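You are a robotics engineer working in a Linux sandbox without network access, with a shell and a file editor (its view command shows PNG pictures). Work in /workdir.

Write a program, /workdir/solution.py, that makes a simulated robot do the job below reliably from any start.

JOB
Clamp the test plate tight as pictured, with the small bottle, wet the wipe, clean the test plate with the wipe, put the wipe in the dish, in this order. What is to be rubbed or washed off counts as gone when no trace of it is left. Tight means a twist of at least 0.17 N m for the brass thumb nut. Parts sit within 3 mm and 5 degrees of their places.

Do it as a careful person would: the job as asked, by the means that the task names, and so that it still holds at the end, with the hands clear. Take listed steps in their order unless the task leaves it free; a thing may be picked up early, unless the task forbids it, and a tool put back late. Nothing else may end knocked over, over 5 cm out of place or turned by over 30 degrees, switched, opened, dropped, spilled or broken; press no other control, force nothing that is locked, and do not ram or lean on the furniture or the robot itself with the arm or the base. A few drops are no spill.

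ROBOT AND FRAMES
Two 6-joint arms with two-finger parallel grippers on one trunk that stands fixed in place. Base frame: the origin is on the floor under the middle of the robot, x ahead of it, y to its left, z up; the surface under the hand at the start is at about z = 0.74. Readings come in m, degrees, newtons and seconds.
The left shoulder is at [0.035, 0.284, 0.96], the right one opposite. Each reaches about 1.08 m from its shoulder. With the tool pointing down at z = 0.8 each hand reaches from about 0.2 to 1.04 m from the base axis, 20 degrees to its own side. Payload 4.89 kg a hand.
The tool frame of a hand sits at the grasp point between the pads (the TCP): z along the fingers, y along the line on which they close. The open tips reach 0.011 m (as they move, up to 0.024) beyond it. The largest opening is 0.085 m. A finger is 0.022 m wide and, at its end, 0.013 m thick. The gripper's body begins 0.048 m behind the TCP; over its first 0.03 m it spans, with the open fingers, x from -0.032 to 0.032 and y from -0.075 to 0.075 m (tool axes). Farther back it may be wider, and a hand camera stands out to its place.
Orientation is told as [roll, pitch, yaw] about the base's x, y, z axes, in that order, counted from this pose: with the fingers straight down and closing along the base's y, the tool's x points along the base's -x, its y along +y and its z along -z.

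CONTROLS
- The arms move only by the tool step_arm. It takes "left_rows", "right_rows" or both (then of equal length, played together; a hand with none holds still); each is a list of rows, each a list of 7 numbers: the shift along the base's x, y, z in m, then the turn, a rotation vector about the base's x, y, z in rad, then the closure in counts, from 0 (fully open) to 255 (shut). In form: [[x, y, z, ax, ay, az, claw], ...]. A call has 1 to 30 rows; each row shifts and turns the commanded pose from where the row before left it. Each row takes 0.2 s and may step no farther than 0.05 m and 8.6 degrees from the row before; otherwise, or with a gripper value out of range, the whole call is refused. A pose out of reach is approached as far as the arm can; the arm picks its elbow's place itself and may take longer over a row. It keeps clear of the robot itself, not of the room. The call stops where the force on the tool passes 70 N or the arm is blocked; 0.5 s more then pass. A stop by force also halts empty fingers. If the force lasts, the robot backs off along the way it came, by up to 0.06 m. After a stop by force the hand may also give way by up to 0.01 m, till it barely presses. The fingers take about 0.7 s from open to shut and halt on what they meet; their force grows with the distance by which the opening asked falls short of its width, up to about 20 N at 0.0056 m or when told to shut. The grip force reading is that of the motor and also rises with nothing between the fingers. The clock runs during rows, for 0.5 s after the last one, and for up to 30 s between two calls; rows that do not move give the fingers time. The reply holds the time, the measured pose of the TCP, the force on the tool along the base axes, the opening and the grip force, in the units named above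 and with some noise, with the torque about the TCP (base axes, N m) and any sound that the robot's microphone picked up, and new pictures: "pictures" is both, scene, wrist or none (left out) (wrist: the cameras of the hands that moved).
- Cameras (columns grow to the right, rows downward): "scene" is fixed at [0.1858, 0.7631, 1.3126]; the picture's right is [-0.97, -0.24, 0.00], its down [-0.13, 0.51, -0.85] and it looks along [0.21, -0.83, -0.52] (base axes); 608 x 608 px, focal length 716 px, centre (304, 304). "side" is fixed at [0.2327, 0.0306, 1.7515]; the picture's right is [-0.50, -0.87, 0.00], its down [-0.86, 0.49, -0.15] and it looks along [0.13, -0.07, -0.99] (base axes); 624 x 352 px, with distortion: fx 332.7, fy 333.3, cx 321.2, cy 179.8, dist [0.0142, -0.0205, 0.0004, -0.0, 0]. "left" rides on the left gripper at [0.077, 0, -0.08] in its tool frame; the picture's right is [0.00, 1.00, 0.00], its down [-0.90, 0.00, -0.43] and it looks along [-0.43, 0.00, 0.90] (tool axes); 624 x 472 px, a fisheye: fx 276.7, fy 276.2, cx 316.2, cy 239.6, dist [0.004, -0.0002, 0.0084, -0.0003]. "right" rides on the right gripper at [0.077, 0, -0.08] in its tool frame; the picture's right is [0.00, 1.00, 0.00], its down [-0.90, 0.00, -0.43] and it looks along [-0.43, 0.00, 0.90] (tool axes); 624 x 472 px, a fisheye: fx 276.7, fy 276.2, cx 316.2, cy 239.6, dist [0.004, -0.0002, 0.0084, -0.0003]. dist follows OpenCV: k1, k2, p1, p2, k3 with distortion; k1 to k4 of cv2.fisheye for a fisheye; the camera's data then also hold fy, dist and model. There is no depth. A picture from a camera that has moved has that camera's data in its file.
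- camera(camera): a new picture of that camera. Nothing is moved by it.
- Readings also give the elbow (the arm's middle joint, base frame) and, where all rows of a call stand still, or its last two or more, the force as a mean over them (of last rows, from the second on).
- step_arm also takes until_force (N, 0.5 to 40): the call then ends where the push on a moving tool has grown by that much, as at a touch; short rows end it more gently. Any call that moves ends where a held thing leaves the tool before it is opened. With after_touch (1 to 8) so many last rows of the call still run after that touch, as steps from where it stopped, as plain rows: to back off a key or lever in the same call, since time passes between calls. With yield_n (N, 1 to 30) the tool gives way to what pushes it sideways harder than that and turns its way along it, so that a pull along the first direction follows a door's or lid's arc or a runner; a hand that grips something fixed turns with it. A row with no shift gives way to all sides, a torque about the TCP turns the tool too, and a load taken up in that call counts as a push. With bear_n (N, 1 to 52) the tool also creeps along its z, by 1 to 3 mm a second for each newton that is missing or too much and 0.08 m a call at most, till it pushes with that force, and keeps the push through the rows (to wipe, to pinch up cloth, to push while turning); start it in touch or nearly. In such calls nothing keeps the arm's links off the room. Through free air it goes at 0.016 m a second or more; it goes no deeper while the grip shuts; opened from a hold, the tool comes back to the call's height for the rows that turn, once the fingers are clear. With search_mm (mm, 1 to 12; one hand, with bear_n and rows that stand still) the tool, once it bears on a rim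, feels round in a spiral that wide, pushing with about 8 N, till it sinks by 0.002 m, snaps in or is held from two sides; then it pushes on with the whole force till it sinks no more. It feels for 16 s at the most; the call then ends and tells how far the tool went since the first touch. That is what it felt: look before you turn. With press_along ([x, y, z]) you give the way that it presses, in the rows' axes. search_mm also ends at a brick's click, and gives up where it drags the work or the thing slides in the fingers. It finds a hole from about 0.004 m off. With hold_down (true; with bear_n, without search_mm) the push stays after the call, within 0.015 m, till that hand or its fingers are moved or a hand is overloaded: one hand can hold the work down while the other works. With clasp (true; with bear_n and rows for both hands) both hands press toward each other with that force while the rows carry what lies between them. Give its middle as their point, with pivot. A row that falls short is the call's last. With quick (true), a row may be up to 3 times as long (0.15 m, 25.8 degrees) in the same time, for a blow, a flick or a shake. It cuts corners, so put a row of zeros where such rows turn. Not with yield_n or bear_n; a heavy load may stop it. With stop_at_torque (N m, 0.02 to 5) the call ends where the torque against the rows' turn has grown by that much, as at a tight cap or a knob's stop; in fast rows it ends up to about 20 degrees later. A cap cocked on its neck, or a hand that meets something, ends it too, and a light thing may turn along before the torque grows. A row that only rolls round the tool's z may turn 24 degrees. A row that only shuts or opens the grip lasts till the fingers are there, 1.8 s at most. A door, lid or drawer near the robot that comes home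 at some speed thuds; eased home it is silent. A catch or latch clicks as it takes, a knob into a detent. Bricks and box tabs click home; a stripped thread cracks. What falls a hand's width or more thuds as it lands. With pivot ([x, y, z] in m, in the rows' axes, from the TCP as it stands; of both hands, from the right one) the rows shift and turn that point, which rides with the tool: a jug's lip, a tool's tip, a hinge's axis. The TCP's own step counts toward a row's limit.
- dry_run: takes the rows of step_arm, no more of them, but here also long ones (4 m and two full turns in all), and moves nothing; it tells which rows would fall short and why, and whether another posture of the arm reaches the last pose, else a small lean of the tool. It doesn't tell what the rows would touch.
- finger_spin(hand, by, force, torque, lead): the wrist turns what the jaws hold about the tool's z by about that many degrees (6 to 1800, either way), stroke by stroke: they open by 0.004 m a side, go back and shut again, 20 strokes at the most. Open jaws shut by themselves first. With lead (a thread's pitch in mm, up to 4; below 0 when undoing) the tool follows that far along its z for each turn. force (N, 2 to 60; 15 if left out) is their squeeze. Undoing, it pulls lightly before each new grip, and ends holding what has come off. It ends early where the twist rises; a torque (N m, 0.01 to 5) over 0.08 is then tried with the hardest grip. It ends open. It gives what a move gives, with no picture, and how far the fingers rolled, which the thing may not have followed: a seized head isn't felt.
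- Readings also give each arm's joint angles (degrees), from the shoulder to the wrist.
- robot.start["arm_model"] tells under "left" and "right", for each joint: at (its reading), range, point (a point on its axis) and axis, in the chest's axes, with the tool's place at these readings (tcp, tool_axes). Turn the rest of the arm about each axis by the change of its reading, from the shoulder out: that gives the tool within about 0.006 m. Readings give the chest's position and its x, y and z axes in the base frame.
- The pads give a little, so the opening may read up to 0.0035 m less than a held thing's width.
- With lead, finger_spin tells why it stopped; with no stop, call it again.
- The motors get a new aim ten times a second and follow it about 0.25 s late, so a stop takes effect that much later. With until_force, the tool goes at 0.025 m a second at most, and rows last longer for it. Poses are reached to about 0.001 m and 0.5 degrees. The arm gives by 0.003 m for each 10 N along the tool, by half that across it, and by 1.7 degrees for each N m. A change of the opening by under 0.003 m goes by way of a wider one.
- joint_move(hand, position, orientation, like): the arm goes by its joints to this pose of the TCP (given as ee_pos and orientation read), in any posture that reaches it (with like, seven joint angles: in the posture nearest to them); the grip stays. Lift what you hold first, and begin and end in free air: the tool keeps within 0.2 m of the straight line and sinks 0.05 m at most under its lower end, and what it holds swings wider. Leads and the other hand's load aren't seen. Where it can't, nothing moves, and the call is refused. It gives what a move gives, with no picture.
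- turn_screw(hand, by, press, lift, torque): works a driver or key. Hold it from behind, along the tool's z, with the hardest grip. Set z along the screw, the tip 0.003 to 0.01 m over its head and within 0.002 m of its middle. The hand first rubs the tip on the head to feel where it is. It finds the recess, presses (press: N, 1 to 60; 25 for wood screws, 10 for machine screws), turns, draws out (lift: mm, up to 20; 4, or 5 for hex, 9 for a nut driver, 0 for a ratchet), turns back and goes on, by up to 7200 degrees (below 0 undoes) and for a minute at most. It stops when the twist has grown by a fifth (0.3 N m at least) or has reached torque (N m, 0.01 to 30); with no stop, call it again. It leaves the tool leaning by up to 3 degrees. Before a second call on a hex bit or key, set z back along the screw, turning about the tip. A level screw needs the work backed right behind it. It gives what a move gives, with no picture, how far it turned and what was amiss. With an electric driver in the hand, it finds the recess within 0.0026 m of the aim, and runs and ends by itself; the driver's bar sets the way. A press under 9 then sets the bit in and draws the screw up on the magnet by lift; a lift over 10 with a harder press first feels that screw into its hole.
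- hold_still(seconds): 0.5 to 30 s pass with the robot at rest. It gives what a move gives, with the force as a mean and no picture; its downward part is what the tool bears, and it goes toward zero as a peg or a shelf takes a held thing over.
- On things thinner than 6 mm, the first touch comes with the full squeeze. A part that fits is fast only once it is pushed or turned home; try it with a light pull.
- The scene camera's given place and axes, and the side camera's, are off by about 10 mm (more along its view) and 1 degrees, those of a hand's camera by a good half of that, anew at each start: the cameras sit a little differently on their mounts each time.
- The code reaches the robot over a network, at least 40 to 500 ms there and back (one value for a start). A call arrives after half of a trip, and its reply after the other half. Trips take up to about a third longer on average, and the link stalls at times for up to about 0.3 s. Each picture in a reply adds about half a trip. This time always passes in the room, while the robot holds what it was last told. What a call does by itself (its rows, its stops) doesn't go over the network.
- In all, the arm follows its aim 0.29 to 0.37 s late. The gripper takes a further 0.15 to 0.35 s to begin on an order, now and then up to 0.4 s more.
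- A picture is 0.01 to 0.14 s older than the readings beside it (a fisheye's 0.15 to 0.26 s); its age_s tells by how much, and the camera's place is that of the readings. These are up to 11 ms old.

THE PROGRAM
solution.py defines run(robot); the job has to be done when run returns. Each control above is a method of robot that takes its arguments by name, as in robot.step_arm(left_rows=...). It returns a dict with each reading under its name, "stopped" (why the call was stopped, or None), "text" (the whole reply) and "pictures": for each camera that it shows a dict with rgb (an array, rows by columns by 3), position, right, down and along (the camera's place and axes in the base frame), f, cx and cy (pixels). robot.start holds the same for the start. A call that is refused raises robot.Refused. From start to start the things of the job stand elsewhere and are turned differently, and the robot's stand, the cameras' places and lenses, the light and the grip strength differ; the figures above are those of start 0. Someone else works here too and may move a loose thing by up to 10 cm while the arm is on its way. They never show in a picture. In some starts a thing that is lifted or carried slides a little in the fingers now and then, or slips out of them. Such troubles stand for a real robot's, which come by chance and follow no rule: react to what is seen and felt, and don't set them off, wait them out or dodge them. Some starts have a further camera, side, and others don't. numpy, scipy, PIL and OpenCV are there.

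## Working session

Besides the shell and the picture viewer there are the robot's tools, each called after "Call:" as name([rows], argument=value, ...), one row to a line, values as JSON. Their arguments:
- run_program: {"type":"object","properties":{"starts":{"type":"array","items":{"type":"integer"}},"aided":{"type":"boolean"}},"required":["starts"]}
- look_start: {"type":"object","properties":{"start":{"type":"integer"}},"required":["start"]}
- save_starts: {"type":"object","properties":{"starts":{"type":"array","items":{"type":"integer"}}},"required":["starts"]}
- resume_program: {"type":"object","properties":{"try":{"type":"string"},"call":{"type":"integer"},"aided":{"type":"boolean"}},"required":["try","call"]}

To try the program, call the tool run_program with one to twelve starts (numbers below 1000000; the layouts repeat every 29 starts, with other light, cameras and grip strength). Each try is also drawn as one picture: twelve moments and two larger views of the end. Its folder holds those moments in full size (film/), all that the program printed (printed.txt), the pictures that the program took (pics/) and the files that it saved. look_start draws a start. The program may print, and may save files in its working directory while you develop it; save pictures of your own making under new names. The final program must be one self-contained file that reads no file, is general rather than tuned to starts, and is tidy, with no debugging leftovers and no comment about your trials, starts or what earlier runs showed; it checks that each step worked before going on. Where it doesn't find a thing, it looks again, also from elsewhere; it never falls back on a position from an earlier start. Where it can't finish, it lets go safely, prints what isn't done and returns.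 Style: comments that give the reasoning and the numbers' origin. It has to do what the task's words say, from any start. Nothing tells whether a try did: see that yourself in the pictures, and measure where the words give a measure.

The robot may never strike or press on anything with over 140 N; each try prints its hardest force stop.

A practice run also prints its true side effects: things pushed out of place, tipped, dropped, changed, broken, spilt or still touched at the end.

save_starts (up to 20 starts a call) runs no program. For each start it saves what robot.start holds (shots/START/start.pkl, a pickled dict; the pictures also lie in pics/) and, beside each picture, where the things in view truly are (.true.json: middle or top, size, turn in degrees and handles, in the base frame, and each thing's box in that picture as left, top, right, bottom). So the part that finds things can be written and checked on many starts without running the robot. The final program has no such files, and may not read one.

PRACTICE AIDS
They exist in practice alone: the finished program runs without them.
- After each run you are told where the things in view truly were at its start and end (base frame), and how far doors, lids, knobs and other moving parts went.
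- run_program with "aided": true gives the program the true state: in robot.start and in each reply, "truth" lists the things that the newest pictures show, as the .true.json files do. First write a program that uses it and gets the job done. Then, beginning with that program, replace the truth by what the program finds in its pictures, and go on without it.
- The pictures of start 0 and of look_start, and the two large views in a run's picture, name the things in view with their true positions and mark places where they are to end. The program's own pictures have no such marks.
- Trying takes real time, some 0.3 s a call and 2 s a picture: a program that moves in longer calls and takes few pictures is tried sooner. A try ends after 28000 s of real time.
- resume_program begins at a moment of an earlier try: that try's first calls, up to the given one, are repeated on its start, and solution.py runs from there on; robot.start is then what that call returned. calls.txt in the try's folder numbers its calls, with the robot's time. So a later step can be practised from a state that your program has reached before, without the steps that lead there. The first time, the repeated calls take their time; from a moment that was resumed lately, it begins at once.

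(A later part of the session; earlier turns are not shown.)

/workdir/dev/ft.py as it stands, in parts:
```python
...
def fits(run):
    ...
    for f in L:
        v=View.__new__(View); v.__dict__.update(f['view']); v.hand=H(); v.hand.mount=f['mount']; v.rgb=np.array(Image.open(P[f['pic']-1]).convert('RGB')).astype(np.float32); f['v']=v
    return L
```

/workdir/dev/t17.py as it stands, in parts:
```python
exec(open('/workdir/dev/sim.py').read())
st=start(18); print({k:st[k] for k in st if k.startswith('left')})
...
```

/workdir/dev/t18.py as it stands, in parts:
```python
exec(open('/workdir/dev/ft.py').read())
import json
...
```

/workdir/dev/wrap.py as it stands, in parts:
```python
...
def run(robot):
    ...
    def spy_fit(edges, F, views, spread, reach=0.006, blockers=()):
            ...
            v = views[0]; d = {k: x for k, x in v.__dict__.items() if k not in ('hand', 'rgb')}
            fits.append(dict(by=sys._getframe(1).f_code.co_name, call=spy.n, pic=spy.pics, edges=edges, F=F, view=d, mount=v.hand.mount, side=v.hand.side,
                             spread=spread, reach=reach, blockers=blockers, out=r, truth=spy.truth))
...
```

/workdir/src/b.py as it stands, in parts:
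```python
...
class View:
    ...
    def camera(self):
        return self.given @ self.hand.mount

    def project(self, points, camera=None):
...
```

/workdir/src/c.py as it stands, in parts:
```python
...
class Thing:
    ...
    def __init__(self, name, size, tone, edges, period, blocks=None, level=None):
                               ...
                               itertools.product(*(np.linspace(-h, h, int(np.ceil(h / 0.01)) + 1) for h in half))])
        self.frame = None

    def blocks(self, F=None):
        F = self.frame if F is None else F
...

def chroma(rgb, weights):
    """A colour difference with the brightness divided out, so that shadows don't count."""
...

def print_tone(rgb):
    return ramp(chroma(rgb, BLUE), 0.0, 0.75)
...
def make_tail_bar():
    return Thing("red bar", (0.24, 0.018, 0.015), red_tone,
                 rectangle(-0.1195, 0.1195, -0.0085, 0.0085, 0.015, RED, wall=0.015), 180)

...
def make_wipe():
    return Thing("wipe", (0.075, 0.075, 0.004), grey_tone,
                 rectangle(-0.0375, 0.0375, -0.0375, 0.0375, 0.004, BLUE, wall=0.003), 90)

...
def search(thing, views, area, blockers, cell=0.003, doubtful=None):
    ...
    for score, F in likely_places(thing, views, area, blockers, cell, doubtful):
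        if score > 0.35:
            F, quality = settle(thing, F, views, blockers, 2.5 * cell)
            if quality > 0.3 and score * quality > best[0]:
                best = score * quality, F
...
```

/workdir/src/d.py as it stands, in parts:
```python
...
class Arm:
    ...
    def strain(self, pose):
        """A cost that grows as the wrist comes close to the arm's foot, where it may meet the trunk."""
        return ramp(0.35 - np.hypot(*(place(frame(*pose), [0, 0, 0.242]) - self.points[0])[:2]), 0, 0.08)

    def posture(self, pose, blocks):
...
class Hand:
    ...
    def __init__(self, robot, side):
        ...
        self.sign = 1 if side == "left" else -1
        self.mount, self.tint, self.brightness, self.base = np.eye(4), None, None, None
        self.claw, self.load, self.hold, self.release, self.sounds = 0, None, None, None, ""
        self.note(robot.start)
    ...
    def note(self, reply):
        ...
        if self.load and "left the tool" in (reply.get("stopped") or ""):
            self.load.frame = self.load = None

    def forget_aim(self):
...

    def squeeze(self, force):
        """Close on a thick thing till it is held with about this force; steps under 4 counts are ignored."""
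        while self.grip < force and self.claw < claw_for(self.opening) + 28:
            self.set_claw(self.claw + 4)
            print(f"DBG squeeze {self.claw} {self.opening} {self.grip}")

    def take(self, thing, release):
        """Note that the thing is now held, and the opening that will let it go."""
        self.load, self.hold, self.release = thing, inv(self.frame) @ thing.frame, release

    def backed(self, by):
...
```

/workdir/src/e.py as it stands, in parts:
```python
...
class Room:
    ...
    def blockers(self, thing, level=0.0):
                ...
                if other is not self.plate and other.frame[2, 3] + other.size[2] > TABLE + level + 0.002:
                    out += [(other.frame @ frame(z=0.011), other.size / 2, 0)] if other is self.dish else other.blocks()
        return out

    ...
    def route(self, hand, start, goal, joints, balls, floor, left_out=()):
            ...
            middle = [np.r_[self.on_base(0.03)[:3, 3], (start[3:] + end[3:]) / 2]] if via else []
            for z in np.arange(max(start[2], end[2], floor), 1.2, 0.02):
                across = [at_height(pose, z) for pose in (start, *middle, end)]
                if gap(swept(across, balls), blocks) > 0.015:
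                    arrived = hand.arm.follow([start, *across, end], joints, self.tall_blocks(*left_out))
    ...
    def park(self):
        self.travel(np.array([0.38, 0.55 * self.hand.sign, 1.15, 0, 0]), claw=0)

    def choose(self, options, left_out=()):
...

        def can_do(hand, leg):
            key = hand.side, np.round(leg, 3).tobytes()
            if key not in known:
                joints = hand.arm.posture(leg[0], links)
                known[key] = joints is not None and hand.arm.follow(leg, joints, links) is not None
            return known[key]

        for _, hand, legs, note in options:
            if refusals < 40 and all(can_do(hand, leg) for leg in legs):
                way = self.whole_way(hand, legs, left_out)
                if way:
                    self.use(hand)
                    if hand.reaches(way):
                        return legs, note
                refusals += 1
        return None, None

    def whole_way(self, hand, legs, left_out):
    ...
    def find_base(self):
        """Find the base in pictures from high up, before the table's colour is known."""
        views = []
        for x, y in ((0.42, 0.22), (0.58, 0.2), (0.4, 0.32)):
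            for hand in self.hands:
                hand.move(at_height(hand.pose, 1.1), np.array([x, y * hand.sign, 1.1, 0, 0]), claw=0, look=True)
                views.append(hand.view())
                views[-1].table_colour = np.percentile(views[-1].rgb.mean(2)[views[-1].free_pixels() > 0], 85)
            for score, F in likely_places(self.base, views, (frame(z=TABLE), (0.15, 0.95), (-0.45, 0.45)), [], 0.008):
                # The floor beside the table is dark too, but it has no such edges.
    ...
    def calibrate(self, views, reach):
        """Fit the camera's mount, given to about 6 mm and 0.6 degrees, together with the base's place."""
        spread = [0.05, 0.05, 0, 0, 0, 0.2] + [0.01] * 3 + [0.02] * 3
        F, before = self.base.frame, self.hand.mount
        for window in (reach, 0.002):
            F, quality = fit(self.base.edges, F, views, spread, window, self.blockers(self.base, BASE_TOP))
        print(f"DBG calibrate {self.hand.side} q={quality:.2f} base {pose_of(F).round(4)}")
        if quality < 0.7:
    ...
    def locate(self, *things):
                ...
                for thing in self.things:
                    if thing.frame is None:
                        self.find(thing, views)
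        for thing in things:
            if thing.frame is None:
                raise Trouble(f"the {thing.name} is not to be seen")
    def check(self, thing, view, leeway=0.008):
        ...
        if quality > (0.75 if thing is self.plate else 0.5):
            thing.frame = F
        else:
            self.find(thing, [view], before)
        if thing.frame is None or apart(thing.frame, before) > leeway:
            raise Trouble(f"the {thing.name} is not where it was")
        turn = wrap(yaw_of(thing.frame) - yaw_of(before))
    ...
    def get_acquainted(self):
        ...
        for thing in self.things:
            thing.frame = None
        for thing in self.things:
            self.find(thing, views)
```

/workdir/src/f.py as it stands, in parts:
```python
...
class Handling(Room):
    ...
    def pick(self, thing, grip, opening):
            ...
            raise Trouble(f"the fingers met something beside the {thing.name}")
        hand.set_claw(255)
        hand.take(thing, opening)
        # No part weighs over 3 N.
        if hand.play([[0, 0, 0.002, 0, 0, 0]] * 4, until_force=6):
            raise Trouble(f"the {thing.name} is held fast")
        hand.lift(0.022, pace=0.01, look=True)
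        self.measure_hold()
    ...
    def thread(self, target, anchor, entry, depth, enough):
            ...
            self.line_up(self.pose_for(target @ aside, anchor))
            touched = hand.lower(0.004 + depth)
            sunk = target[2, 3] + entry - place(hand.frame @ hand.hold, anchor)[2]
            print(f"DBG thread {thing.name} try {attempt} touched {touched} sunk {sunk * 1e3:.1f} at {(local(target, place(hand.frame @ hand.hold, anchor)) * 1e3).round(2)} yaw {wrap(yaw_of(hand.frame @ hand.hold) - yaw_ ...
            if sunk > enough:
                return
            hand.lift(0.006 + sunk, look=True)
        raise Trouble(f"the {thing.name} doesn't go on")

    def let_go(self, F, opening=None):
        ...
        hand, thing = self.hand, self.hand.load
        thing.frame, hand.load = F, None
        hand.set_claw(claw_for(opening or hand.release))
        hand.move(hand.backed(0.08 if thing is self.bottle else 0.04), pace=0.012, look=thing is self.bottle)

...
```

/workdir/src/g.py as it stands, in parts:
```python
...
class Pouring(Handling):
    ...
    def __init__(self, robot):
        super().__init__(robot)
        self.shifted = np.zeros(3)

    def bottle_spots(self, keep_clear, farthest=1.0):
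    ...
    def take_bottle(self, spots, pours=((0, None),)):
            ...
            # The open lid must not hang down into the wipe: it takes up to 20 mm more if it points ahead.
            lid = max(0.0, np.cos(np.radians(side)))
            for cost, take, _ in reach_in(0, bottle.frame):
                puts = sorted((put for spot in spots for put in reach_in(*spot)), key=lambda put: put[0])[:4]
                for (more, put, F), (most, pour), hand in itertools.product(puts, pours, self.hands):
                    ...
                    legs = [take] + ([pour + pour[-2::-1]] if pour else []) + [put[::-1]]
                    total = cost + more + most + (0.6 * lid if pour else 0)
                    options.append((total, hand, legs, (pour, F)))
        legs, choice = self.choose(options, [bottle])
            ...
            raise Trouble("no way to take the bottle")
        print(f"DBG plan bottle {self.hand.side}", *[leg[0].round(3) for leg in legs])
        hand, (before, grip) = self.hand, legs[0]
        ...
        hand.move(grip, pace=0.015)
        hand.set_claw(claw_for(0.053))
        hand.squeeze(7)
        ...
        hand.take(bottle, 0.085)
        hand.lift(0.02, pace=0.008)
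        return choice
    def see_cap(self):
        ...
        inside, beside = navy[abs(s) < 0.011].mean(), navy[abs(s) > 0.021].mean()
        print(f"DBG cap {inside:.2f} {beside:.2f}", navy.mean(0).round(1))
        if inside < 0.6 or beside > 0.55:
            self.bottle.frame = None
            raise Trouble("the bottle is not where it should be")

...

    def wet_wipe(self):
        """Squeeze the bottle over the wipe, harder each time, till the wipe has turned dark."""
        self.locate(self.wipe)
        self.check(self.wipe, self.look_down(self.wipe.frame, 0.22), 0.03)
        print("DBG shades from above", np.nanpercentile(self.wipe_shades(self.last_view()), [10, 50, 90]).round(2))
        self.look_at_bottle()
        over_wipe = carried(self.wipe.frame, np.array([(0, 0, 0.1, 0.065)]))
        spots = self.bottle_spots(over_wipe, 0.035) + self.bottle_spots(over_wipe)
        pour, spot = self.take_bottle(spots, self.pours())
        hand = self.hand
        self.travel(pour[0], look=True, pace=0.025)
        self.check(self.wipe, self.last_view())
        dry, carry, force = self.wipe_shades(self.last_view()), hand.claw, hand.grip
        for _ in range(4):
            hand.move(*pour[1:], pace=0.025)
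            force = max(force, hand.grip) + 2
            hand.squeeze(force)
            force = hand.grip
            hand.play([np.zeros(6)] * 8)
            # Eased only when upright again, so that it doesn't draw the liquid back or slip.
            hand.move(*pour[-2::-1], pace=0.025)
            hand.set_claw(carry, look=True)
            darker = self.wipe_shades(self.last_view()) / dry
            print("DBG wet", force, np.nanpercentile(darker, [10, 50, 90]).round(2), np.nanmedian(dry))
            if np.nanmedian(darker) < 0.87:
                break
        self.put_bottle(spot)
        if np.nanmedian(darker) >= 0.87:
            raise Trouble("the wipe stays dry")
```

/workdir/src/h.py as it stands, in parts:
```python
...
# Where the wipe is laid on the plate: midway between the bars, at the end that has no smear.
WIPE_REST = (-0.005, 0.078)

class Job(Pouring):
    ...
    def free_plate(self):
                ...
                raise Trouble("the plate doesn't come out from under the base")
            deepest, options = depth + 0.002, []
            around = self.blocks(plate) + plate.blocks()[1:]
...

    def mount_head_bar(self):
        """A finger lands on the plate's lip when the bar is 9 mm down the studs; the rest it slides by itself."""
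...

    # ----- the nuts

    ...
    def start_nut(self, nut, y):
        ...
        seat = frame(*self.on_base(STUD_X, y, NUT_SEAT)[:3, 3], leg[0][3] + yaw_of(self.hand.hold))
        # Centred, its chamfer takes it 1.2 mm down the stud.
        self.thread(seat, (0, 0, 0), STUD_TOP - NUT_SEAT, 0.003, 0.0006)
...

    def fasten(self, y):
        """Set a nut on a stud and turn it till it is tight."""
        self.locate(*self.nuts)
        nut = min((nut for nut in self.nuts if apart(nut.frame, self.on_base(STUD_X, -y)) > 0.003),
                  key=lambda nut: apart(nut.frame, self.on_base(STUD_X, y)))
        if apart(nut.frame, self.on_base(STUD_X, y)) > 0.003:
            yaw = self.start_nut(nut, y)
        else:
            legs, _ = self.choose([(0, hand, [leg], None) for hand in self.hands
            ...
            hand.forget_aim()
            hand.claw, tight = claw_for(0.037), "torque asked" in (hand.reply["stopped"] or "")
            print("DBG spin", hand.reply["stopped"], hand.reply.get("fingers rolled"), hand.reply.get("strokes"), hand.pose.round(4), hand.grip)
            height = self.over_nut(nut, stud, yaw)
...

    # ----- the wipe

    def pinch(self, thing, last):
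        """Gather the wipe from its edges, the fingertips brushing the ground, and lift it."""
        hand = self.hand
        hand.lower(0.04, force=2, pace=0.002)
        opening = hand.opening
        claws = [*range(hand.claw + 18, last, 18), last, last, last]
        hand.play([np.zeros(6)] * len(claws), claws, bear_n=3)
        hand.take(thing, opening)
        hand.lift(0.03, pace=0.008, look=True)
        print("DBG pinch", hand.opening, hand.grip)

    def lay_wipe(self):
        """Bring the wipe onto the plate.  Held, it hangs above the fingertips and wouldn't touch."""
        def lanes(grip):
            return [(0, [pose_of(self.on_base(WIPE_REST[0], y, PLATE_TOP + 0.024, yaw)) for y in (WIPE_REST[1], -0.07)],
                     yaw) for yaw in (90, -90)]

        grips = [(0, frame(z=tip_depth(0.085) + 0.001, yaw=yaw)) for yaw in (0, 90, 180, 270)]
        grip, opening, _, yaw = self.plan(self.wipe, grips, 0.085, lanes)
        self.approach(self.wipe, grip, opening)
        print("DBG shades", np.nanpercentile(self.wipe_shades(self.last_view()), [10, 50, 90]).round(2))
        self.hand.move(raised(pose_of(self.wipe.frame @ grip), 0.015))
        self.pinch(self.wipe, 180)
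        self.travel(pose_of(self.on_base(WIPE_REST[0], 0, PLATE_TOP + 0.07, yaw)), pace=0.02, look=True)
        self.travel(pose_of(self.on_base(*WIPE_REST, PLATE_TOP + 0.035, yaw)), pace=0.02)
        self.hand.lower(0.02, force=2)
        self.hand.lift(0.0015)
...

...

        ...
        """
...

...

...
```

```bash
cd /workdir; cp -r src src_v1; python3 - <<'EOF'
import re
def sub(f,a,b,n=1):
    s=open(f).read(); assert s.count(a)>=1,(f,a); assert n!=1 or s.count(a)==1,(f,a,s.count(a)); open(f,'w').write(s.replace(a,b))
# b: bias
sub('src/b.py','''        return self.given @ self.hand.mount
''','''        F = self.given @ self.hand.mount
        F[:2, 3] -= self.hand.bias
        return F
''')
# c: things
sub('src/c.py','''        self.frame = None

    def blocks(''','''        self.frame = self.hint = None

    def lose(self, near):
        """The thing's place is no longer known; it is likely to be near this frame."""
        self.frame, self.hint = None, frame(*near[:2, 3], TABLE)

    def blocks(''')
sub('src/c.py','''def chroma(rgb, weights):''','''class Wipe(Thing):
    """Once pinched, the wet wipe stays a bow tie with no edges to fit: 30 mm at the waist, 58 at the ends."""

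    crumpled = False

    def crumple(self):
        self.crumpled, self.tone, self.period = True, damp_tone, 180

    def template(self, u, v):
        if not self.crumpled:
            return super().template(u, v)
        outside = np.maximum(abs(u) - 0.036, abs(v) - 0.015 - 0.38 * abs(u))
        return np.where(outside < 0.012, 1 - ramp(outside, -0.003, 0.003), np.nan)


def chroma(rgb, weights):''')
sub('src/c.py','''def print_tone(rgb):''','''def damp_tone(rgb):
    # Wet cloth (0.17 on BLUE) is less blue than the plate, darker than metal and lighter than the base.
    return np.interp(chroma(rgb, BLUE), (0.04, 0.1, 0.22, 0.28), (0, 1, 1, 0)) * np.interp(
        rgb.mean(-1), (0.4, 0.55, 1.0, 1.2), (0, 1, 1, 0))


def print_tone(rgb):''')
sub('src/c.py','rectangle(-0.1195, 0.1195, -0.0085, 0.0085,','rectangle(-0.1198, 0.1198, -0.0088, 0.0088,')
sub('src/c.py','''    return Thing("wipe", (0.075, 0.075, 0.004), grey_tone,
                 rectangle(''','''    return Wipe("wipe", (0.075, 0.075, 0.004), grey_tone,
                rectangle(''')
sub('src/c.py','''        if score > 0.35:
            F, quality = settle(thing, F, views, blockers, 2.5 * cell)
''','''        if score > 0.35:
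            F, quality = (F, 1.0) if thing.crumpled else settle(thing, F, views, blockers, 2.5 * cell)
''')
sub('src/c.py','''    crumpled = False

    def crumple''','''    def crumple''')
sub('src/c.py','''        self.frame = self.hint = None
''','''        self.frame, self.hint, self.crumpled = None, None, False
''')
# d
sub('src/d.py','''        """A cost that grows as the wrist comes close to the arm's foot, where it may meet the trunk."""
        return ramp(0.35 - np.hypot(*(place(frame(*pose), [0, 0, 0.242]) - self.points[0])[:2]), 0, 0.08)
''','''        """A cost that grows as the wrist, 0.242 m behind the TCP, comes close to the shoulder or the trunk."""
        wrist = place(frame(*pose), [0, 0, 0.242])
        return ramp(0.35 - np.hypot(*(wrist - self.points[0])[:2]), 0, 0.08) + ramp(0.3 - wrist[0], 0, 0.1)
''')
sub('src/d.py','''        self.mount, self.tint, self.brightness, self.base = np.eye(4), None, None, None
''','''        self.mount, self.bias, self.tint, self.brightness, self.base = np.eye(4), np.zeros(2), None, None, None
''')
sub('src/d.py','''            self.load.frame = self.load = None
''','''            self.load.lose(self.frame @ self.hold)
            self.load = None
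''')
sub('src/d.py','''    def squeeze(self, force):
        """Close on a thick thing till it is held with about this force; steps under 4 counts are ignored."""
        while self.grip < force and self.claw < claw_for(self.opening) + 28:
            self.set_claw(self.claw + 4)
            print(f"DBG squeeze {self.claw} {self.opening} {self.grip}")

    def take(self, thing, release):
        """Note that the thing is now held, and the opening that will let it go."""
        self.load, self.hold, self.release = thing, inv(self.frame) @ thing.frame, release
''','''    def close(self, claws, **options):
        """Close by these counts, one in each row, and remember the opening that lets go again."""
        self.release = self.claw
        self.play([np.zeros(6)] * len(claws), claws, **options)

    def open(self, opening=None):
        self.load, claw, self.release = None, claw_for(opening) if opening else self.release, None
        self.set_claw(claw)

    def take(self, thing):
        """Note that the thing is between the fingers, and try it with a light pull: no part weighs over 3 N."""
        self.load, self.hold = thing, inv(self.frame) @ thing.frame
        if self.play([[0, 0, 0.002, 0, 0, 0]] * 4, until_force=6):
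            raise Trouble(f"the {thing.name} is held fast")
''')
# e
sub('src/e.py','''            for z in np.arange(max(start[2], end[2], floor), 1.2, 0.02):
                across = [at_height(pose, z) for pose in (start, *middle, end)]
''','''            # Far out the arm can't reach high, so above 1 m the way slants to its higher end.
            for z in np.arange(max(min(max(start[2], end[2]), 1.0), floor), 1.2, 0.02):
                across = [at_height(pose, max(z, pose[2])) for pose in (start, *middle, end)]
''')
sub('src/e.py','''        self.travel(np.array([0.38, 0.55 * self.hand.sign, 1.15, 0, 0]), claw=0)
''','''        aside = np.array([0.38, 0.55 * self.hand.sign, 1.15, 0, 0])
        if apart(self.hand.frame, frame(*aside)) > 0.01:
            self.travel(aside, claw=0)
''')
sub('src/e.py','''        def can_do(hand, leg):
            key = hand.side, np.round(leg, 3).tobytes()
            if key not in known:
                joints = hand.arm.posture(leg[0], links)
                known[key] = joints is not None and hand.arm.follow(leg, joints, links) is not None
            return known[key]

        for _, hand, legs, note in options:
            if refusals < 40 and all(can_do(hand, leg) for leg in legs):
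                way = self.whole_way(hand, legs, left_out)
                if way:
                    self.use(hand)
                    if hand.reaches(way):
                        return legs, note
                refusals += 1
        return None, None
''','''        def key(hand, leg):
            return hand.side, np.round(leg, 3).tobytes()

        def in_reach(hand, leg):
            if key(hand, leg) not in known:
                joints = hand.arm.posture(leg[0], links)
                known[key(hand, leg)] = joints is not None and hand.arm.follow(leg, joints, links) is not None
            return known[key(hand, leg)]

        def accepted(hand, legs):
            way = self.whole_way(hand, legs, left_out)
            if way:
                self.use(hand)
            return bool(way) and hand.reaches(way)

        for _, hand, legs, note in options:
            if refusals < 40 and all(in_reach(hand, leg) for leg in legs):
                if accepted(hand, legs):
                    return legs, note
                # Options share legs, so it pays to find out which ones are to blame.
                known.update({key(hand, leg): len(legs) > 1 and accepted(hand, [leg]) for leg in legs})
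                print("DBG refused", hand.side, [(leg[0].round(2).tolist(), known[key(hand, leg)]) for leg in legs])
                refusals += 1
        return None, None
''')
sub('src/e.py','''        spread = [0.05, 0.05, 0, 0, 0, 0.2] + [0.01] * 3 + [0.02] * 3
''','''        # The camera's given place is off against the tool's reading by a constant 1 mm or so.
        # Turning the hand tells that from its lever; the ridge term holds both where it hasn't turned.
        A = np.concatenate([np.c_[view.hand_frame[:2, :2], np.eye(2)] for view in views])
        b = np.concatenate([(view.given - view.hand_frame @ frame(-0.077))[:2, 3] for view in views])
        self.hand.bias = np.linalg.solve(A.T @ A + 0.003 * np.eye(4), A.T @ b)[2:]
        spread = [0.05, 0.05, 0, 0, 0, 0.2] + [0.01] * 3 + [0.02] * 3
''')
sub('src/e.py','''base {pose_of(F).round(4)}")''','''base {pose_of(F).round(4)} bias {(self.hand.bias * 1e3).round(2)}")''')
sub('src/e.py','''        views = []
        for hand in sorted(self.hands, key=lambda hand: hand is not self.hand):
''','''        views = []
        for thing in self.things:
            if thing.frame is None and thing.hint is not None:
                near, thing.hint = thing.hint, None
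                self.find(thing, [self.look_down(near, 0.26)], near)
        for hand in sorted(self.hands, key=lambda hand: hand is not self.hand):
''')
sub('src/e.py','''        if thing.frame is None or apart(thing.frame, before) > leeway:
''','''        if thing.frame is None:
            thing.lose(before)
        if thing.frame is None or apart(thing.frame, before) > leeway:
''')
sub('src/e.py','''                    out += [(other.frame @ frame(z=0.011), other.size / 2, 0)] if other is self.dish else other.blocks()
''','''                    # Only the wet wipe is ever looked for inside the dish.
                    solid = other is self.dish and not thing.crumpled
                    out += [(other.frame @ frame(z=0.011), other.size / 2, 0)] if solid else other.blocks()
''')
# f
sub('src/f.py','''        hand.set_claw(255)
        hand.take(thing, opening)
        # No part weighs over 3 N.
        if hand.play([[0, 0, 0.002, 0, 0, 0]] * 4, until_force=6):
            raise Trouble(f"the {thing.name} is held fast")
''','''        hand.close([255])
        hand.take(thing)
''')
sub('src/f.py','''            touched = hand.lower(0.004 + depth)
            sunk = target[2, 3] + entry - place(hand.frame @ hand.hold, anchor)[2]
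''','''            touched = hand.lower(0.004 + depth)
            sunk = target[2, 3] + entry - place(hand.frame @ hand.hold, anchor)[2]
            if 0.002 < sunk < enough:
                # It has entered and only rubs on the studs.
                print(f"DBG push on from {sunk * 1e3:.1f}")
                hand.lower(depth - sunk, force=6)
                sunk = target[2, 3] + entry - place(hand.frame @ hand.hold, anchor)[2]
''')
sub('src/f.py','''        thing.frame, hand.load = F, None
        hand.set_claw(claw_for(opening or hand.release))
''','''        thing.frame = F
        hand.open(opening)
''')
sub('src/f.py','''            thing.frame = None
        elif hand.pose[2] < TABLE + 0.12:
            if hand.grip > 3 and hand.opening > 0.002:
                hand.set_claw(claw_for(hand.opening + 0.008))
            hand.move(hand.backed(0.08), pace=0.02)
''','''            thing.lose(thing.frame)
        elif hand.pose[2] < TABLE + 0.15:
            if hand.release is not None:
                hand.open()
            hand.move(hand.backed(0.08), pace=0.02)
        hand.release = None
''')
EOF
grep -n "class H" -A3 dev/vt.py
```

```text
5:class H:
6-    def __init__(s): s.mount=np.eye(4); s.tint=None; s.brightness=160.
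7-STARTS=[0,1,5,7,11,14,16,21,25,27,15,20]
8-def loadviews(s):
```

```bash
cd /workdir; python3 - <<'EOF'
def sub(f,a,b,n=1):
    s=open(f).read(); assert s.count(a)==1,(f,a,s.count(a)); open(f,'w').write(s.replace(a,b))
def between(f,a,b,new):
    s=open(f).read(); i=s.index(a); j=s.index(b,i) if b else len(s); open(f,'w').write(s[:i]+new+s[j:])
sub('dev/vt.py','s.mount=np.eye(4);','s.mount=np.eye(4); s.bias=np.zeros(2);')
sub('dev/wrap.py','mount=v.hand.mount,','mount=v.hand.mount, bias=v.hand.bias,')
sub('dev/ft.py',"v.hand.mount=f['mount'];","v.hand.mount=f['mount']; v.hand.bias=f.get('bias',np.zeros(2));")
g='src/g.py'
sub(g,'''        self.shifted = np.zeros(3)
''','''        self.shifted, self.wet = np.zeros(3), False
''')
sub(g,'''            lid = max(0.0, np.cos(np.radians(side)))
            for cost, take, _ in reach_in(0, bottle.frame):
''','''            # Pointing back, it comes close to the hand.
            lid, lid_back = np.clip(np.cos(np.radians([side, side + 180])), 0, 1)
            for cost, take, _ in reach_in(0.3 * lid_back, bottle.frame):
''')
sub(g,'''                    total = cost + more + most + (0.6 * lid if pour else 0)
''','''                    strain = sum(hand.arm.strain(leg[0]) for leg in legs) / 2
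                    total = cost + more + most + strain + (0.6 * lid if pour else 0)
''')
between(g,"        hand.set_claw(claw_for(0.053))","        hand.lift(0.02, pace=0.008)",'''        # It squirts when squeezed.  The pads meet it at 109 counts, and each count more adds 1.2 N.
        hand.close([90, 116])
        while hand.grip < 5 and hand.claw < 128:
            hand.set_claw(hand.claw + 4)
        print(f"DBG grasp {hand.claw} {hand.opening} {hand.grip}")
        if abs(hand.opening - 0.049) > 0.004 or hand.grip < 3:
            bottle.lose(bottle.frame)
            raise Trouble("the bottle is not between the fingers")
        hand.take(bottle)
''')
sub(g,'''            self.bottle.frame = None
            raise Trouble("the bottle is not where it should be")''','''            self.bottle.lose(self.bottle.frame)
            raise Trouble("the bottle is not where it should be")''')
sub(g,''', navy.mean(0).round(1))''',''')''')
between(g,"    def wet_wipe(self):",None,'''    def wet_wipe(self):
        """Squeeze the bottle over the wipe, harder each time, till the wipe has turned dark."""
        if self.wet:
            return
        self.locate(self.wipe)
        self.check(self.wipe, self.look_down(self.wipe.frame, 0.22), 0.03)
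        print("DBG shades from above", np.nanpercentile(self.wipe_shades(self.last_view()), [10, 50, 90]).round(2))
        self.look_at_bottle()
        over_wipe = carried(self.wipe.frame, np.array([(0, 0, 0.1, 0.065)]))
        spots = self.bottle_spots(over_wipe, 0.035) + self.bottle_spots(over_wipe)
        pour, spot = self.take_bottle(spots, self.pours())
        hand = self.hand
        self.travel(pour[0], look=True, pace=0.025)
        self.check(self.wipe, self.last_view())
        dry = self.wipe_shades(self.last_view())
        for harder in (0, 4, 4, 4, 4):
            hand.move(*pour[1:], pace=0.025)
            hand.play([np.zeros(6)] * 5, [hand.claw + harder] * 5)
            force = hand.grip
            darker = self.wipe_shades(self.look(*pour[-2::-1], pace=0.025)) / dry
            print("DBG wet", hand.claw, force, np.nanpercentile(darker, [10, 30, 50, 70, 90]).round(2), np.nanmedian(dry).round(2))
            # Soaked, it is a third darker.
            self.wet = np.nanmedian(darker) < 0.8
            if self.wet:
                break
        self.put_bottle(spot)
        if not self.wet:
            raise Trouble("the wipe stays dry")
''')
h='src/h.py'
sub(h,"WIPE_REST = (-0.005, 0.078)","WIPE_REST = (-0.005, 0.082)")
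sub(h,"deepest, options = depth + 0.002, []","deepest, options = depth - 0.001, []")
between(h,"    def mount_head_bar(self):","    # ----- the nuts",'''    def press_home(self, bar, seat, force):
        """Press on a bar's middle, feel that it lies on the plate, and see that it is in its place."""
        turn = wrap(self.hand.pose[3] - yaw_of(seat))
        if self.press(seat @ frame(z=bar.size[2], yaw=180 * (abs(turn) > 90)), force) > 0.0025:
            bar.lose(seat)
            raise Trouble(f"the {bar.name} doesn't go down")
        self.confirm(bar, seat)

    def mount_head_bar(self):
        """A finger lands on the plate's lip when the bar is 9 mm down the studs; it is pushed the rest."""
        grips = [(15 * abs(x), frame(x, 0, 0.0295, yaw)) for x in (0, -0.015, 0.015) for yaw in (0, 180)]
        seats = [(STUD_X, 0, PLATE_TOP, yaw) for yaw in (90, -90)]
        seat = self.mount(self.head_bar, grips, 0.022, seats, (0, 0, 0), STUD_TOP, 0.012, 0.005, 0.029)
        self.press_home(self.head_bar, seat, 8)

    def mount_tail_bar(self):
        """Held 20 mm off its middle, so that the camera sees the near end; then pressed till it clicks."""
        grips = [(0, frame(-0.02 * np.cos(np.radians(yaw)), 0, 0.028, yaw)) for yaw in (0, 180)]
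        seats = [(PIN_X, 0, PLATE_TOP, yaw) for yaw in (90, -90)]
        seat = self.mount(self.tail_bar, grips, 0.018, seats, (0, 0, 0), PIN_TOP, 0.013, 0.006, 0.028)
        self.press_home(self.tail_bar, seat, 20)
        print("DBG sounds", self.hand.sounds)

''')
between(h,"        # Centred, its chamfer","    def fasten(self, y):",'''        # The thread may catch at the first touch, so a nut that rests on the tip is not lifted again.
        self.thread(seat, (0, 0, 0), STUD_TOP - NUT_SEAT, 0.003, -0.002)
        nut.frame, self.hand.load = seat @ frame(z=STUD_TOP - NUT_SEAT - 0.001), None
        return leg[0][3]

    def see_nut(self, nut, stud, view):
        """Measure how high a nut stands on this stud; its frame becomes None if it isn't there."""
        F, quality = fit(nut.edges, stud @ frame(z=0.0035), [view], [0.0003, 0.0003, 0.005], 0.006)
        print(f"DBG nut q={quality:.2f} {(local(stud, F[:3, 3]) * 1e3).round(2)}")
        nut.frame = F if quality > 0.6 else None

    def over_nut(self, nut, stud, yaw):
        """Come over a nut on its stud, measure how high it stands, and go down round it."""
        hand = self.hand
        self.travel(np.r_[stud[:2, 3], stud[2, 3] + 0.055, yaw, 0], claw=claw_for(0.037), look=True)
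        self.see_nut(nut, stud, self.last_view())
        if nut.frame is None:
            nut.lose(stud)
            raise Trouble("the nut is not on its stud")
        height = nut.frame[2, 3] - stud[2, 3]
        hand.move(at_height(hand.pose, stud[2, 3] + max(height + 0.028, 0.033)), pace=0.008)
        return height

''')
sub(h,'''        """Set a nut on a stud and turn it till it is tight."""
''','''        """Set a nut on a stud and turn it till it is tight."""
        stud = self.on_base(STUD_X, y, NUT_SEAT)
        # One that has slipped out of the fingers may have stayed on the stud.
        for nut in self.nuts:
            if nut.hint is not None and apart(nut.hint, stud) < 0.02:
                self.see_nut(nut, stud, self.look_down(stud, 0.08))
''')
sub(h,'''            hand.claw, tight = claw_for(0.037), "torque asked" in (hand.reply["stopped"] or "")
''','''            hand.claw, hand.release, tight = claw_for(0.037), None, "torque asked" in (hand.reply["stopped"] or "")
''')
between(h,"    # ----- the wipe","    # ----- seeing it through",'''    # ----- the wipe

    def see_wipe(self):
        """Find the crumpled wipe from above, near where it should be."""
        self.locate(self.wipe)
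        near = self.wipe.frame
        self.find(self.wipe, [self.look_down(near, 0.16)], near)
        if self.wipe.frame is None:
            raise Trouble("the wipe is not where it should be")

    def take_wipe(self, endings, waist):
        """Gather the wipe from its edges to this waist, the fingertips brushing the ground, and lift it.

        Gives the note of the ending that was chosen.
        """
        wipe = self.wipe
        opening, turns = (0.053, range(0, 360, 30)) if wipe.crumpled else (0.085, range(0, 360, 90))
        grips = [(1.5 * wipe.crumpled * abs(np.sin(np.radians(yaw))), frame(z=tip_depth(opening) + 0.001, yaw=yaw))
                 for yaw in turns]
        grip, opening, _, note = self.plan(wipe, grips, opening - 0.012 * wipe.crumpled, endings)
        hand = self.hand
        if not wipe.crumpled:
            self.approach(wipe, grip, opening)
            print("DBG shades", np.nanpercentile(self.wipe_shades(self.last_view()), [10, 50, 90]).round(2))
        self.travel(raised(pose_of(wipe.frame @ grip), 0.025), claw=claw_for(opening))
        hand.lower(0.05, force=2, pace=0.002)
        hand.close([*range(hand.claw + 18, claw_for(waist), 18), *[claw_for(waist)] * 3], bear_n=3)
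        wipe.crumple()
        wipe.frame = frame(*place(hand.frame, [0, 0, -tip_depth(waist)]), yaw_of(hand.frame))
        hand.take(wipe)
        hand.lift(0.025, pace=0.008)
        print("DBG pinch", hand.opening, hand.grip)
        # Bunched cloth pushes back with 2 to 4 N; empty fingers read under 0.5.
        if hand.grip < 0.8:
            hand.open()
            wipe.lose(wipe.frame)
            raise Trouble("the fingers have missed the wipe")
        return note

    def drop_wipe(self, F, opening):
        """Lower the fingertips to the ground at F, let the wipe go there and look where it lies."""
        self.travel(pose_of(F @ frame(z=0.04)), pace=0.02)
        self.hand.lower(0.025, force=2)
        self.hand.lift(0.0015)
        self.let_go(F, opening)
        self.see_wipe()

    def lanes(self, grip=None):
        """The two ways to hold the hand for rubbing, with the stretch of the plate that it has to pass."""
        return [(0, [pose_of(self.on_base(WIPE_REST[0], y, PLATE_TOP + 0.024, yaw)) for y in (WIPE_REST[1], -0.07)], yaw)
                for yaw in (90, -90)]

    def between_bars(self):
        x, y, _, yaw, _ = pose_of(inv(self.base.frame) @ self.wipe.frame)
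        return self.wipe.crumpled and abs(x - WIPE_REST[0]) < 0.018 and abs(y) < 0.095 and abs(wrap(yaw - 90, 180)) < 35

    def smear(self):
        """How much darker than the plate round it the darkest part of the smear is, as a logarithm.

        In the blue channel the print all but vanishes.  The light is fitted to a rim round the smear.
        """
        view = self.look_down(self.on_base(0, -0.01, PLATE_TOP), 0.14)
        u, v = np.mgrid[-0.038:0.066:0.001, -0.034:0.035:0.001]
        rgb, seen = view.colours(place(self.on_base(0, 0, PLATE_TOP, -90), np.stack([u, v, 0 * u], -1)))
        shade = np.log(ndimage.gaussian_filter(rgb[..., 2], 2) + 0.01)
        terms, rim = np.stack([u ** 0, u, v, u * u, u * v, v * v], -1), (abs(u - 0.01) > 0.043) | (abs(v) > 0.029)
        dark = np.zeros_like(shade)
        for _ in range(3):
            plain = rim & seen & (dark < 0.08)
            dark = terms @ np.linalg.lstsq(terms[plain], shade[plain], rcond=None)[0] - shade
        print("DBG smear", np.percentile(dark[seen & ~rim], [50, 90, 99]).round(3), seen.mean())
        return np.percentile(dark[seen & ~rim], 99)

    def rub(self):
        """Push the wipe to and fro with the shut fingertips; held between them, it wouldn't touch the plate."""
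        legs, _ = self.choose([(cost + hand.arm.strain(leg[0]), hand, [leg], None)
                               for cost, leg, _ in self.lanes() for hand in self.hands
                               if self.room_at(leg, gripper_balls(0), self.tall_blocks()[1:]) > 0.003])
        if legs is None:
            raise Trouble("no way to rub the plate")
        hand = self.hand
        self.travel(np.r_[self.wipe.frame[:2, 3], raised(legs[0][0], 0.02)[2:]], claw=255)
        hand.lower(0.025, force=2, pace=0.002)
        # The wipe is 0.058 m wide and must stay between the bars; the fingertips cover 0.026 m.
        lanes = [[(x, 0.06), (x, -0.066), (x, 0.06)] for x in (0.011, -0.002, -0.015)]
        for lane in (*lanes[:2], lanes[2] + [WIPE_REST]):
            way = [np.r_[self.on_base(*spot)[:2, 3], hand.pose[2:]] for spot in lane]
            hand.play([np.zeros(6)] * 2 + hand.steps(way, 0.014, 5), bear_n=8)
        hand.lift(0.04, pace=0.01)
        self.wipe.frame = self.on_base(*WIPE_REST, PLATE_TOP, 90)

    def clean_plate(self):
        """Rub till no smear is seen, and once more for what is too faint to see."""
        self.locate(self.wipe)
        clean = 0
        for _ in range(6):
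            if not self.between_bars():
                self.drop_wipe(self.on_base(*WIPE_REST, PLATE_TOP, self.take_wipe(self.lanes, 0.025)), 0.052)
                continue
            self.rub()
            # The smear reads about 0.35, the clean plate 0.03.
            clean = clean + 1 if self.smear() < 0.07 else 0
            self.see_wipe()
            if clean == 2:
                return
        raise Trouble("the smear doesn't come off")

    def in_dish(self):
        return np.all(abs(local(self.dish.frame, self.wipe.frame[:3, 3])[:2]) < 0.025)

    def stow_wipe(self):
        """Lay the wipe in the middle of the dish."""
        def endings(grip):
            poses = {yaw: pose_of(self.dish.frame @ frame(z=0.028, yaw=yaw)) for yaw in range(0, 360, 30)}
            return [(2 * cramped(self.room_at([pose], gripper_balls(0.045), self.blocks(self.wipe))), [pose], yaw)
                    for yaw, pose in poses.items()]

        self.locate(self.dish, self.wipe)
        self.check(self.dish, self.look_down(self.dish.frame, 0.2), 0.03)
        if not self.in_dish():
            yaw = self.take_wipe(endings, 0.016)
            self.travel(pose_of(self.dish.frame @ frame(z=0.1, yaw=yaw)), pace=0.02, look=True)
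            self.check(self.dish, self.last_view())
            self.drop_wipe(self.dish.frame @ frame(z=0.004, yaw=yaw), 0.045)
        if not self.in_dish():
            raise Trouble("the wipe is not in the dish")

''')
EOF
cat dev/build.sh; cat > dev/build.sh <<'EOF'
#!/bin/bash
# build.sh [plain | extra-file]
cd /workdir
cat src/[a-h].py > solution.py
if [ "$1" != plain ]; then [ -n "$1" ] && cat "$1" >> solution.py; cat dev/wrap.py >> solution.py; fi
python3 -m py_compile solution.py && python3 -m pyflakes solution.py 2>/dev/null | head
EOF
cat > dev/x_wet.py <<'EOF'

for _n in ('mount_plate','mount_head_bar','fasten','mount_tail_bar','clean_plate'): setattr(Job,_n,lambda *a:None)
EOF
dev/build.sh dev/x_wet.py; cat dev/lay.py | head -30
```

```text
#!/bin/bash
# builds solution.py with the practice wrapper appended
cd /workdir; cat src/[a-h].py > solution.py; [ "$1" = plain ] || cat dev/wrap.py >> solution.py; python3 -m pyflakes solution.py 2>/dev/null; python3 -c "import ast;ast.parse(open('solution.py').read())"
import sys; sys.path.insert(0,'/workdir/dev')
from tr import *; import numpy as np, cv2
from mont import mont
def base(s):
    T=truth(s); w=T['wipe'][0]; c=np.array(w['corners'])[:,:2]
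    d=c[3]-c[0]; a=np.degrees(np.arctan2(d[1],d[0]))-8.3; a=(a+60)%90-60; a=round(a/45)*45
    r=np.radians(a); R=np.array([[np.cos(r),-np.sin(r)],[np.sin(r),np.cos(r)]])
    return np.array(w['centre'][:2])+R@[.05,.211],a
if __name__=='__main__':
  ims=[]
  for s in range(int(sys.argv[1]),int(sys.argv[2])):
    T=truth(s); im=np.full((340,360,3),255,np.uint8); S=340
    P=lambda p:(int(180-p[1]*S),int(340-p[0]*S))
    def box(c,sz,yaw,col,fill=1):
        r=np.radians(yaw); R=np.array([[np.cos(r),-np.sin(r)],[np.sin(r),np.cos(r)]])
        q=np.array([P(np.array(c[:2])+R@[a*sz[0]/2,b*sz[1]/2]) for a,b in((1,1),(1,-1),(-1,-1),(-1,1))]); cv2.polylines(im,[q],True,col,fill,cv2.LINE_AA)
        return R
    b,a=base(s); box(b,[.2,.27],a,(0,90,60),2)
    for n,col in (('test plate',(0,0,255)),('head clamp bar',(120,120,120)),('tail clamp bar',(255,0,0)),('dish',(0,150,150)),('leaflet',(0,0,0)),('scrap tray',(200,180,0))):
        for t in T.get(n,[]):
            R=box(t['centre'],t['size'],t['yaw'],col)
            if n=='test plate': cv2.line(im,P(t['centre'][:2]+R@[-.1,.075]),P(t['centre'][:2]+R@[.1,.075]),col,3)
    for t in T['brass thumb nut']: cv2.circle(im,P(t['centre']),4,(220,150,0),-1)
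    t=T['small bottle'][0]; cv2.circle(im,P(t['centre']),8,(200,0,200),1); r=np.radians(t['yaw']+90); cv2.line(im,P(t['centre']),P(t['centre'][:2]+.043*np.array([np.cos(r),np.sin(r)])),(200,0,200),2)
    box(T['wipe'][0]['centre'],[.075,.075],a+8,(150,150,255))
    for y in(.42,-.42): cv2.circle(im,P((.06,y)),20,(0,0,0),1)
    st=start(s)
    for h in('left','right'): cv2.drawMarker(im,P(st[h+'_ee_pos']),(0,0,0),cv2.MARKER_CROSS,6)
    cv2.putText(im,str(s)+(' S' if 'side' in st['pictures'] else ''),(5,20),0,.6,(0,0,0),2); cv2.rectangle(im,(0,0),(359,339),(0,0,0)); ims.append(im)
  mont(ims,'/workdir/pics/m.png',5,1)
```

```bash
cd /workdir; cat > dev/kin_all.py <<'EOF'
# whole job on a kinematic stand-in: python3 dev/kin_all.py 0 1 2 ...
exec(open('/workdir/dev/sim.py').read())
import builtins,traceback
LOG=[]
def print(*a):
    s=' '.join(map(str,a))
    if VERB or not s.startswith('DBG') or 'refused' in s or 'plan bottle' in s and 0: LOG.append(s)
VERB='-v' in sys.argv
def play(s,steps,claws=None,look=False,**o):
    if claws: s.claw=claws[-1]
    s.opening=max(np.interp(s.claw,[0,100,150,200,255],[.085,.052,.035,.018,0]),WIDTH.get(s.load.name,0) if s.load else 0); s.grip=9 if s.claw>110 else 0
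    if s.claw==116: s.opening=.0487
    for st in steps:
        s.aim=stepped(s.aim,np.array(st,float)); j=s.arm.solve(pose_of(s.aim),s.joints)
        if j is None: raise Trouble('sim: unreachable %s'%pose_of(s.aim).round(3))
        s.joints=j; d=np.degrees(j)
        if np.any(d<s.arm.limits[:,0]-4) or np.any(d>s.arm.limits[:,1]+4): LOG.append(f'  limit {s.side} {d.round()} {sys._getframe(2).f_code.co_name}')
        s.frame=s.aim.copy()
        if s.load is not JOB.bottle and s.claw!=116:
            g=gap(carried(s.frame,s.balls()),JOB.bottle.blocks()+JOB.furniture())
            if g<0.002: LOG.append(f'  close to tall {g:.3f} {sys._getframe(2).f_code.co_name}')
    CNT[0]+=len(steps)
    return False
WIDTH={'bottle':.0487,'nut':.025,'silver bar':.022,'red bar':.018}
def lower(s,depth,force=2.5,pace=.001):
    if force==4: s.play([[0,0,-depth,0,0,0]]); return False
    z=s.frame[2,3]-tip_depth(s.opening)
    if s.load and not s.load.crumpled: z=(s.frame@s.hold)[2,3]
    x,y,_=local(JOB.base.frame,s.frame[:3,3]); floor=TABLE+(PLATE_TOP if abs(x)<.1 and abs(y)<.135 else 0)
    s.play([[0,0,-min(depth,z-floor),0,0,0]]); return True
Hand.play=play; Hand.lower=lower; Hand.note0=Hand.note
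Job.last_view=lambda s:None; Job.check=lambda s,*a:None; Job.measure_hold=lambda s:None; Job.see_cap=lambda s:None; Job.find=lambda s,*a:None
turn_to_lid=lambda F,v:F
def shades(s,v): s.k=getattr(s,'k',0)+1; return np.ones(3)*(1 if s.k<3 else .6)
Job.wipe_shades=shades
def press(s,F,f): s.travel(raised(pose_of(F),.044),claw=255); return 0
Job.press=press
def smear(s): s.look_down(s.on_base(0,-.01,PLATE_TOP),.14); return 0
Job.smear=smear
def see_nut(s,nut,stud,v): nut.frame=stud.copy()
Job.see_nut=see_nut
Job.free_plate0=Job.free_plate
def chk(s,thing,*a):
    if thing is s.plate and s.wedge()[0]>0: s.plate.frame[:3,3]+=s.wedge()[1][:3,0]*.01
Job.check=chk
def spin(s,**k):
    h=JOB.hand; return {'stopped':'torque asked'}
Fake.finger_spin=spin
def note(s,r):
    if 'stopped' in r and len(r)==1: s.reply=r; s.opening=.037
    else: s.note0(r); s.reply={**r,'left_ft_force':0,'right_ft_force':0}
Hand.note=note
_spin=Fake.finger_spin
shift0=Job.shift_bottle
def shift(s,n): shift0(s,n); LOG.append(f'  shifted bottle {(s.shifted*1e3).round()}')
Job.shift_bottle=shift
for n in [int(a) for a in sys.argv[1:] if a!='-v']:
    JOB=job=fake_job(n); LOG.clear(); CNT=[0]; t0=time.time(); out=[]
    for h in job.hands: put(h,np.array([.38,.55*h.sign,1.15,0,0]))
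    for name,step in (('plate',job.mount_plate),('head',job.mount_head_bar),('nutL',lambda:job.fasten(STUD_Y)),('nutR',lambda:job.fasten(-STUD_Y)),('tail',job.mount_tail_bar),('wet',job.wet_wipe),('clean',job.clean_plate),('stow',job.stow_wipe),('back',job.return_bottle),('park',job.park)):
        t=time.time()
        for h in job.hands: h.reply.update(left_ft_force=0,right_ft_force=0)
        try: ok=job.persist(step,3)
        except Exception: LOG.append(traceback.format_exc()); ok=False
        out.append(f'{name}:{job.hand.side[0]}{"" if ok else " FAIL"}{time.time()-t:.0f}')
        if not ok: break
    builtins.print(n,' '.join(out),'rows',CNT[0],'shift',(job.shifted[:2]*1e3).round(),flush=True)
    seen=set()
    for l in LOG:
        k=l.split()[0]+l.split()[-1]
        if VERB or k not in seen: builtins.print('    ',l[:1500]); seen.add(k)
EOF
(python3 dev/kin_all.py $(seq 0 2 28) > /tmp/k0.txt 2>&1 &) ; python3 dev/kin_all.py $(seq 1 2 27) > /tmp/k1.txt 2>&1; sleep 20; cat /tmp/k0.txt /tmp/k1.txt | cut -c1-220
```

```text
0 plate:r9 head:r1 nutL:r1 nutR:r1 tail:r1 wet:l8 clean:l3 stow:l3 back:l0 park:l0 rows 2166 shift [24. 19.]
2 plate:r1 head:r1 nutL:r1 nutR:r1 tail:r1 wet:l7 clean:l3 stow:l3 back:l0 park:l0 rows 862 shift [0. 0.]
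       close to tall 0.002 pick
       close to tall 0.001 lift
4 plate:r1 head:r1 nutL:r8 nutR:r1 tail:r1 wet:r7 clean:r3 stow:r2 back:r0 park:r0 rows 905 shift [0. 0.]
       close to tall 0.001 travel
       shifted bottle [ 35. -49.   0.]
6 plate:r1 head:r1 nutL:r1 nutR:l2 tail:l1 wet:r9 clean:r3 stow:r3 back:r0 park:r0 rows 842 shift [0. 0.]
8 plate:r1 head:r1 nutL:r1 nutR:r1 tail:r1 wet:r7 clean:l3 stow:l2 back:l0 park:l0 rows 815 shift [15.  0.]
10 plate:r1 head:r1 nutL:r1 nutR:r1 tail:r1 wet:r7 clean:r3 stow:r3 back:r0 park:r0 rows 800 shift [0. 0.]
12 plate:r1 head:r FAIL0 rows 63 shift [0. 0.]
     Trouble: no way to take the silver bar
14 plate:l1 head:l1 nutL:l1 nutR:r7 tail:l1 wet:r6 clean:r3 stow:r3 back:r0 park:r0 rows 935 shift [-13.   7.]
     DBG refused left [([0.79, -0.1, 0.77, -180.0, -0.0], False), ([0.56, -0.08, 0.81, -15.0, -0.0], True)]
16 plate:r1 head:l1 nutL:l1 nutR:l1 tail:l1 wet:r8 clean:r3 stow:r3 back:r0 park:r0 rows 934 shift [0. 0.]
     DBG refused left [([0.89, 0.1, 0.77, -129.0, -0.0], False), ([0.51, 0.03, 0.78, 45.0, -0.0], True)]
18 plate:r1 head:r1 nutL:r1 nutR:r1 tail:r1 wet:r8 clean:r4 stow:r3 back:r0 park:r0 rows 864 shift [0. 0.]
20 plate:r1 head:l1 nutL:l2 nutR:l2 tail:l1 wet:r7 clean:r3 stow:r3 back:r0 park:r0 rows 915 shift [0. 0.]
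22 plate:r1 head:r2 nutL:r1 nutR:r1 tail:r1 wet:r9 clean:r4 stow:r3 back:r0 park:r0 rows 810 shift [30.  0.]
     DBG refused right [([0.55, 0.32, 0.77, -86.0, -0.0], False), ([0.51, 0.0, 0.79, 90.0, -0.0], True)]
24 plate:r1 head:r1 nutL:r1 nutR:r2 tail:r1 wet:r9 clean:l4 stow:l4 back:l0 park:l FAIL0 rows 849 shift [0. 0.]
     DBG refused left [([0.56, -0.32, 0.9, -120.0, -0.0], False)]
     Trouble: the left hand has no clear way
26 plate:r1 head:r1 nutL:r1 nutR:r1 tail:r1 wet:r8 clean:r3 stow:r3 back:r0 park:r0 rows 866 shift [15.  0.]
28 plate:l1 head:l1 nutL:l2 nutR:r FAIL89 rows 238 shift [0. 0.]
     DBG refused left [([0.86, -0.02, 0.77, -180.0, -0.0], False), ([0.56, -0.08, 0.81, -15.0, -0.0], True)]
     Trouble: no way to take the nut
1 plate:r1 head:r1 nutL:r1 nutR:r7 tail:r1 wet:r8 clean:r3 stow:r3 back:r0 park:r0 rows 961 shift [0. 0.]
       shifted bottle [ 49. -35.   0.]
3 plate:r1 head:r1 nutL:r1 nutR:r1 tail:r1 wet:l8 clean:l3 stow:l3 back:l0 park:l0 rows 896 shift [0. 0.]
     DBG refused left [([0.46, -0.33, 0.87, 35.0, -60.0], False), ([0.31, -0.25, 0.89, -135.0, -60.0], True), ([0.52, -0.29, 0.83, 35.0, -60.0], True)]
5 plate:r11 head:r1 nutL:r1 nutR:r1 tail:r1 wet:r8 clean:r3 stow:r3 back:r0 park:r0 rows 2779 shift [0. 0.]
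7 plate:r1 head:r1 nutL:r1 nutR:r1 tail:r1 wet:r7 clean:r3 stow:r3 back:r0 park:r0 rows 882 shift [30.  0.]
9 plate:r1 head:r1 nutL:r1 nutR:r1 tail:r1 wet:r8 clean:r3 stow:r3 back:r0 park:r0 rows 803 shift [0. 0.]
11 plate:r19 head:r1 nutL:r1 nutR:r1 tail:r1 wet:l8 clean:l3 stow:l3 back:l0 park:l0 rows 4947 shift [0. 0.]
13 plate:r1 head:r1 nutL:r1 nutR:r1 tail:r1 wet:r7 clean:r3 stow:r3 back:r0 park:r0 rows 824 shift [0. 0.]
15 plate:r11 head:r1 nutL:r1 nutR:r2 tail:r1 wet:r9 clean:l3 stow:l3 back:l0 park:l0 rows 2543 shift [0. 0.]
17 plate:r4 head:r1 nutL:r1 nutR:r2 tail:r1 wet:l9 clean:l4 stow:l4 back:l0 park:l0 rows 1438 shift [0. 0.]
19 plate:r1 head:r1 nutL:r2 nutR:l2 tail:l1 wet:r11 clean:r3 stow:r3 back:r0 park:r0 rows 810 shift [15.  0.]
21 plate:l1 head:l1 nutL:l2 nutR:l1 tail:l1 wet:l9 clean:l3 stow:l3 back:l0 park:l0 rows 882 shift [0. 0.]
23 plate:r1 head:r1 nutL:r1 nutR:r1 tail:r1 wet:l10 clean:l4 stow:l4 back:l0 park:l0 rows 782 shift [15.  0.]
25 plate:r8 head:r1 nutL:r10 nutR:r1 tail:l1 wet:l8 clean:l3 stow:l3 back:l0 park:l0 rows 922 shift [30.  0.]
       shifted bottle [ 17. -24.   0.]
     DBG refused right [([0.54, 0.33, 0.77, 92.0, -0.0], False), ([0.34, 0.03, 0.78, 90.0, -0.0], True)]
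27 plate:r1 head:l1 nutL:l1 nutR:r2 tail:l1 wet:r8 clean:r3 stow:r3 back:r0 park:r0 rows 965 shift [0. 0.]
     DBG refused right [([0.79, -0.25, 0.87, -104.0, -60.0], False), ([0.6, -0.24, 0.89, -75.0, -60.0], True), ([0.77, -0.31, 0.83, -104.0, -60.0], True)]
```

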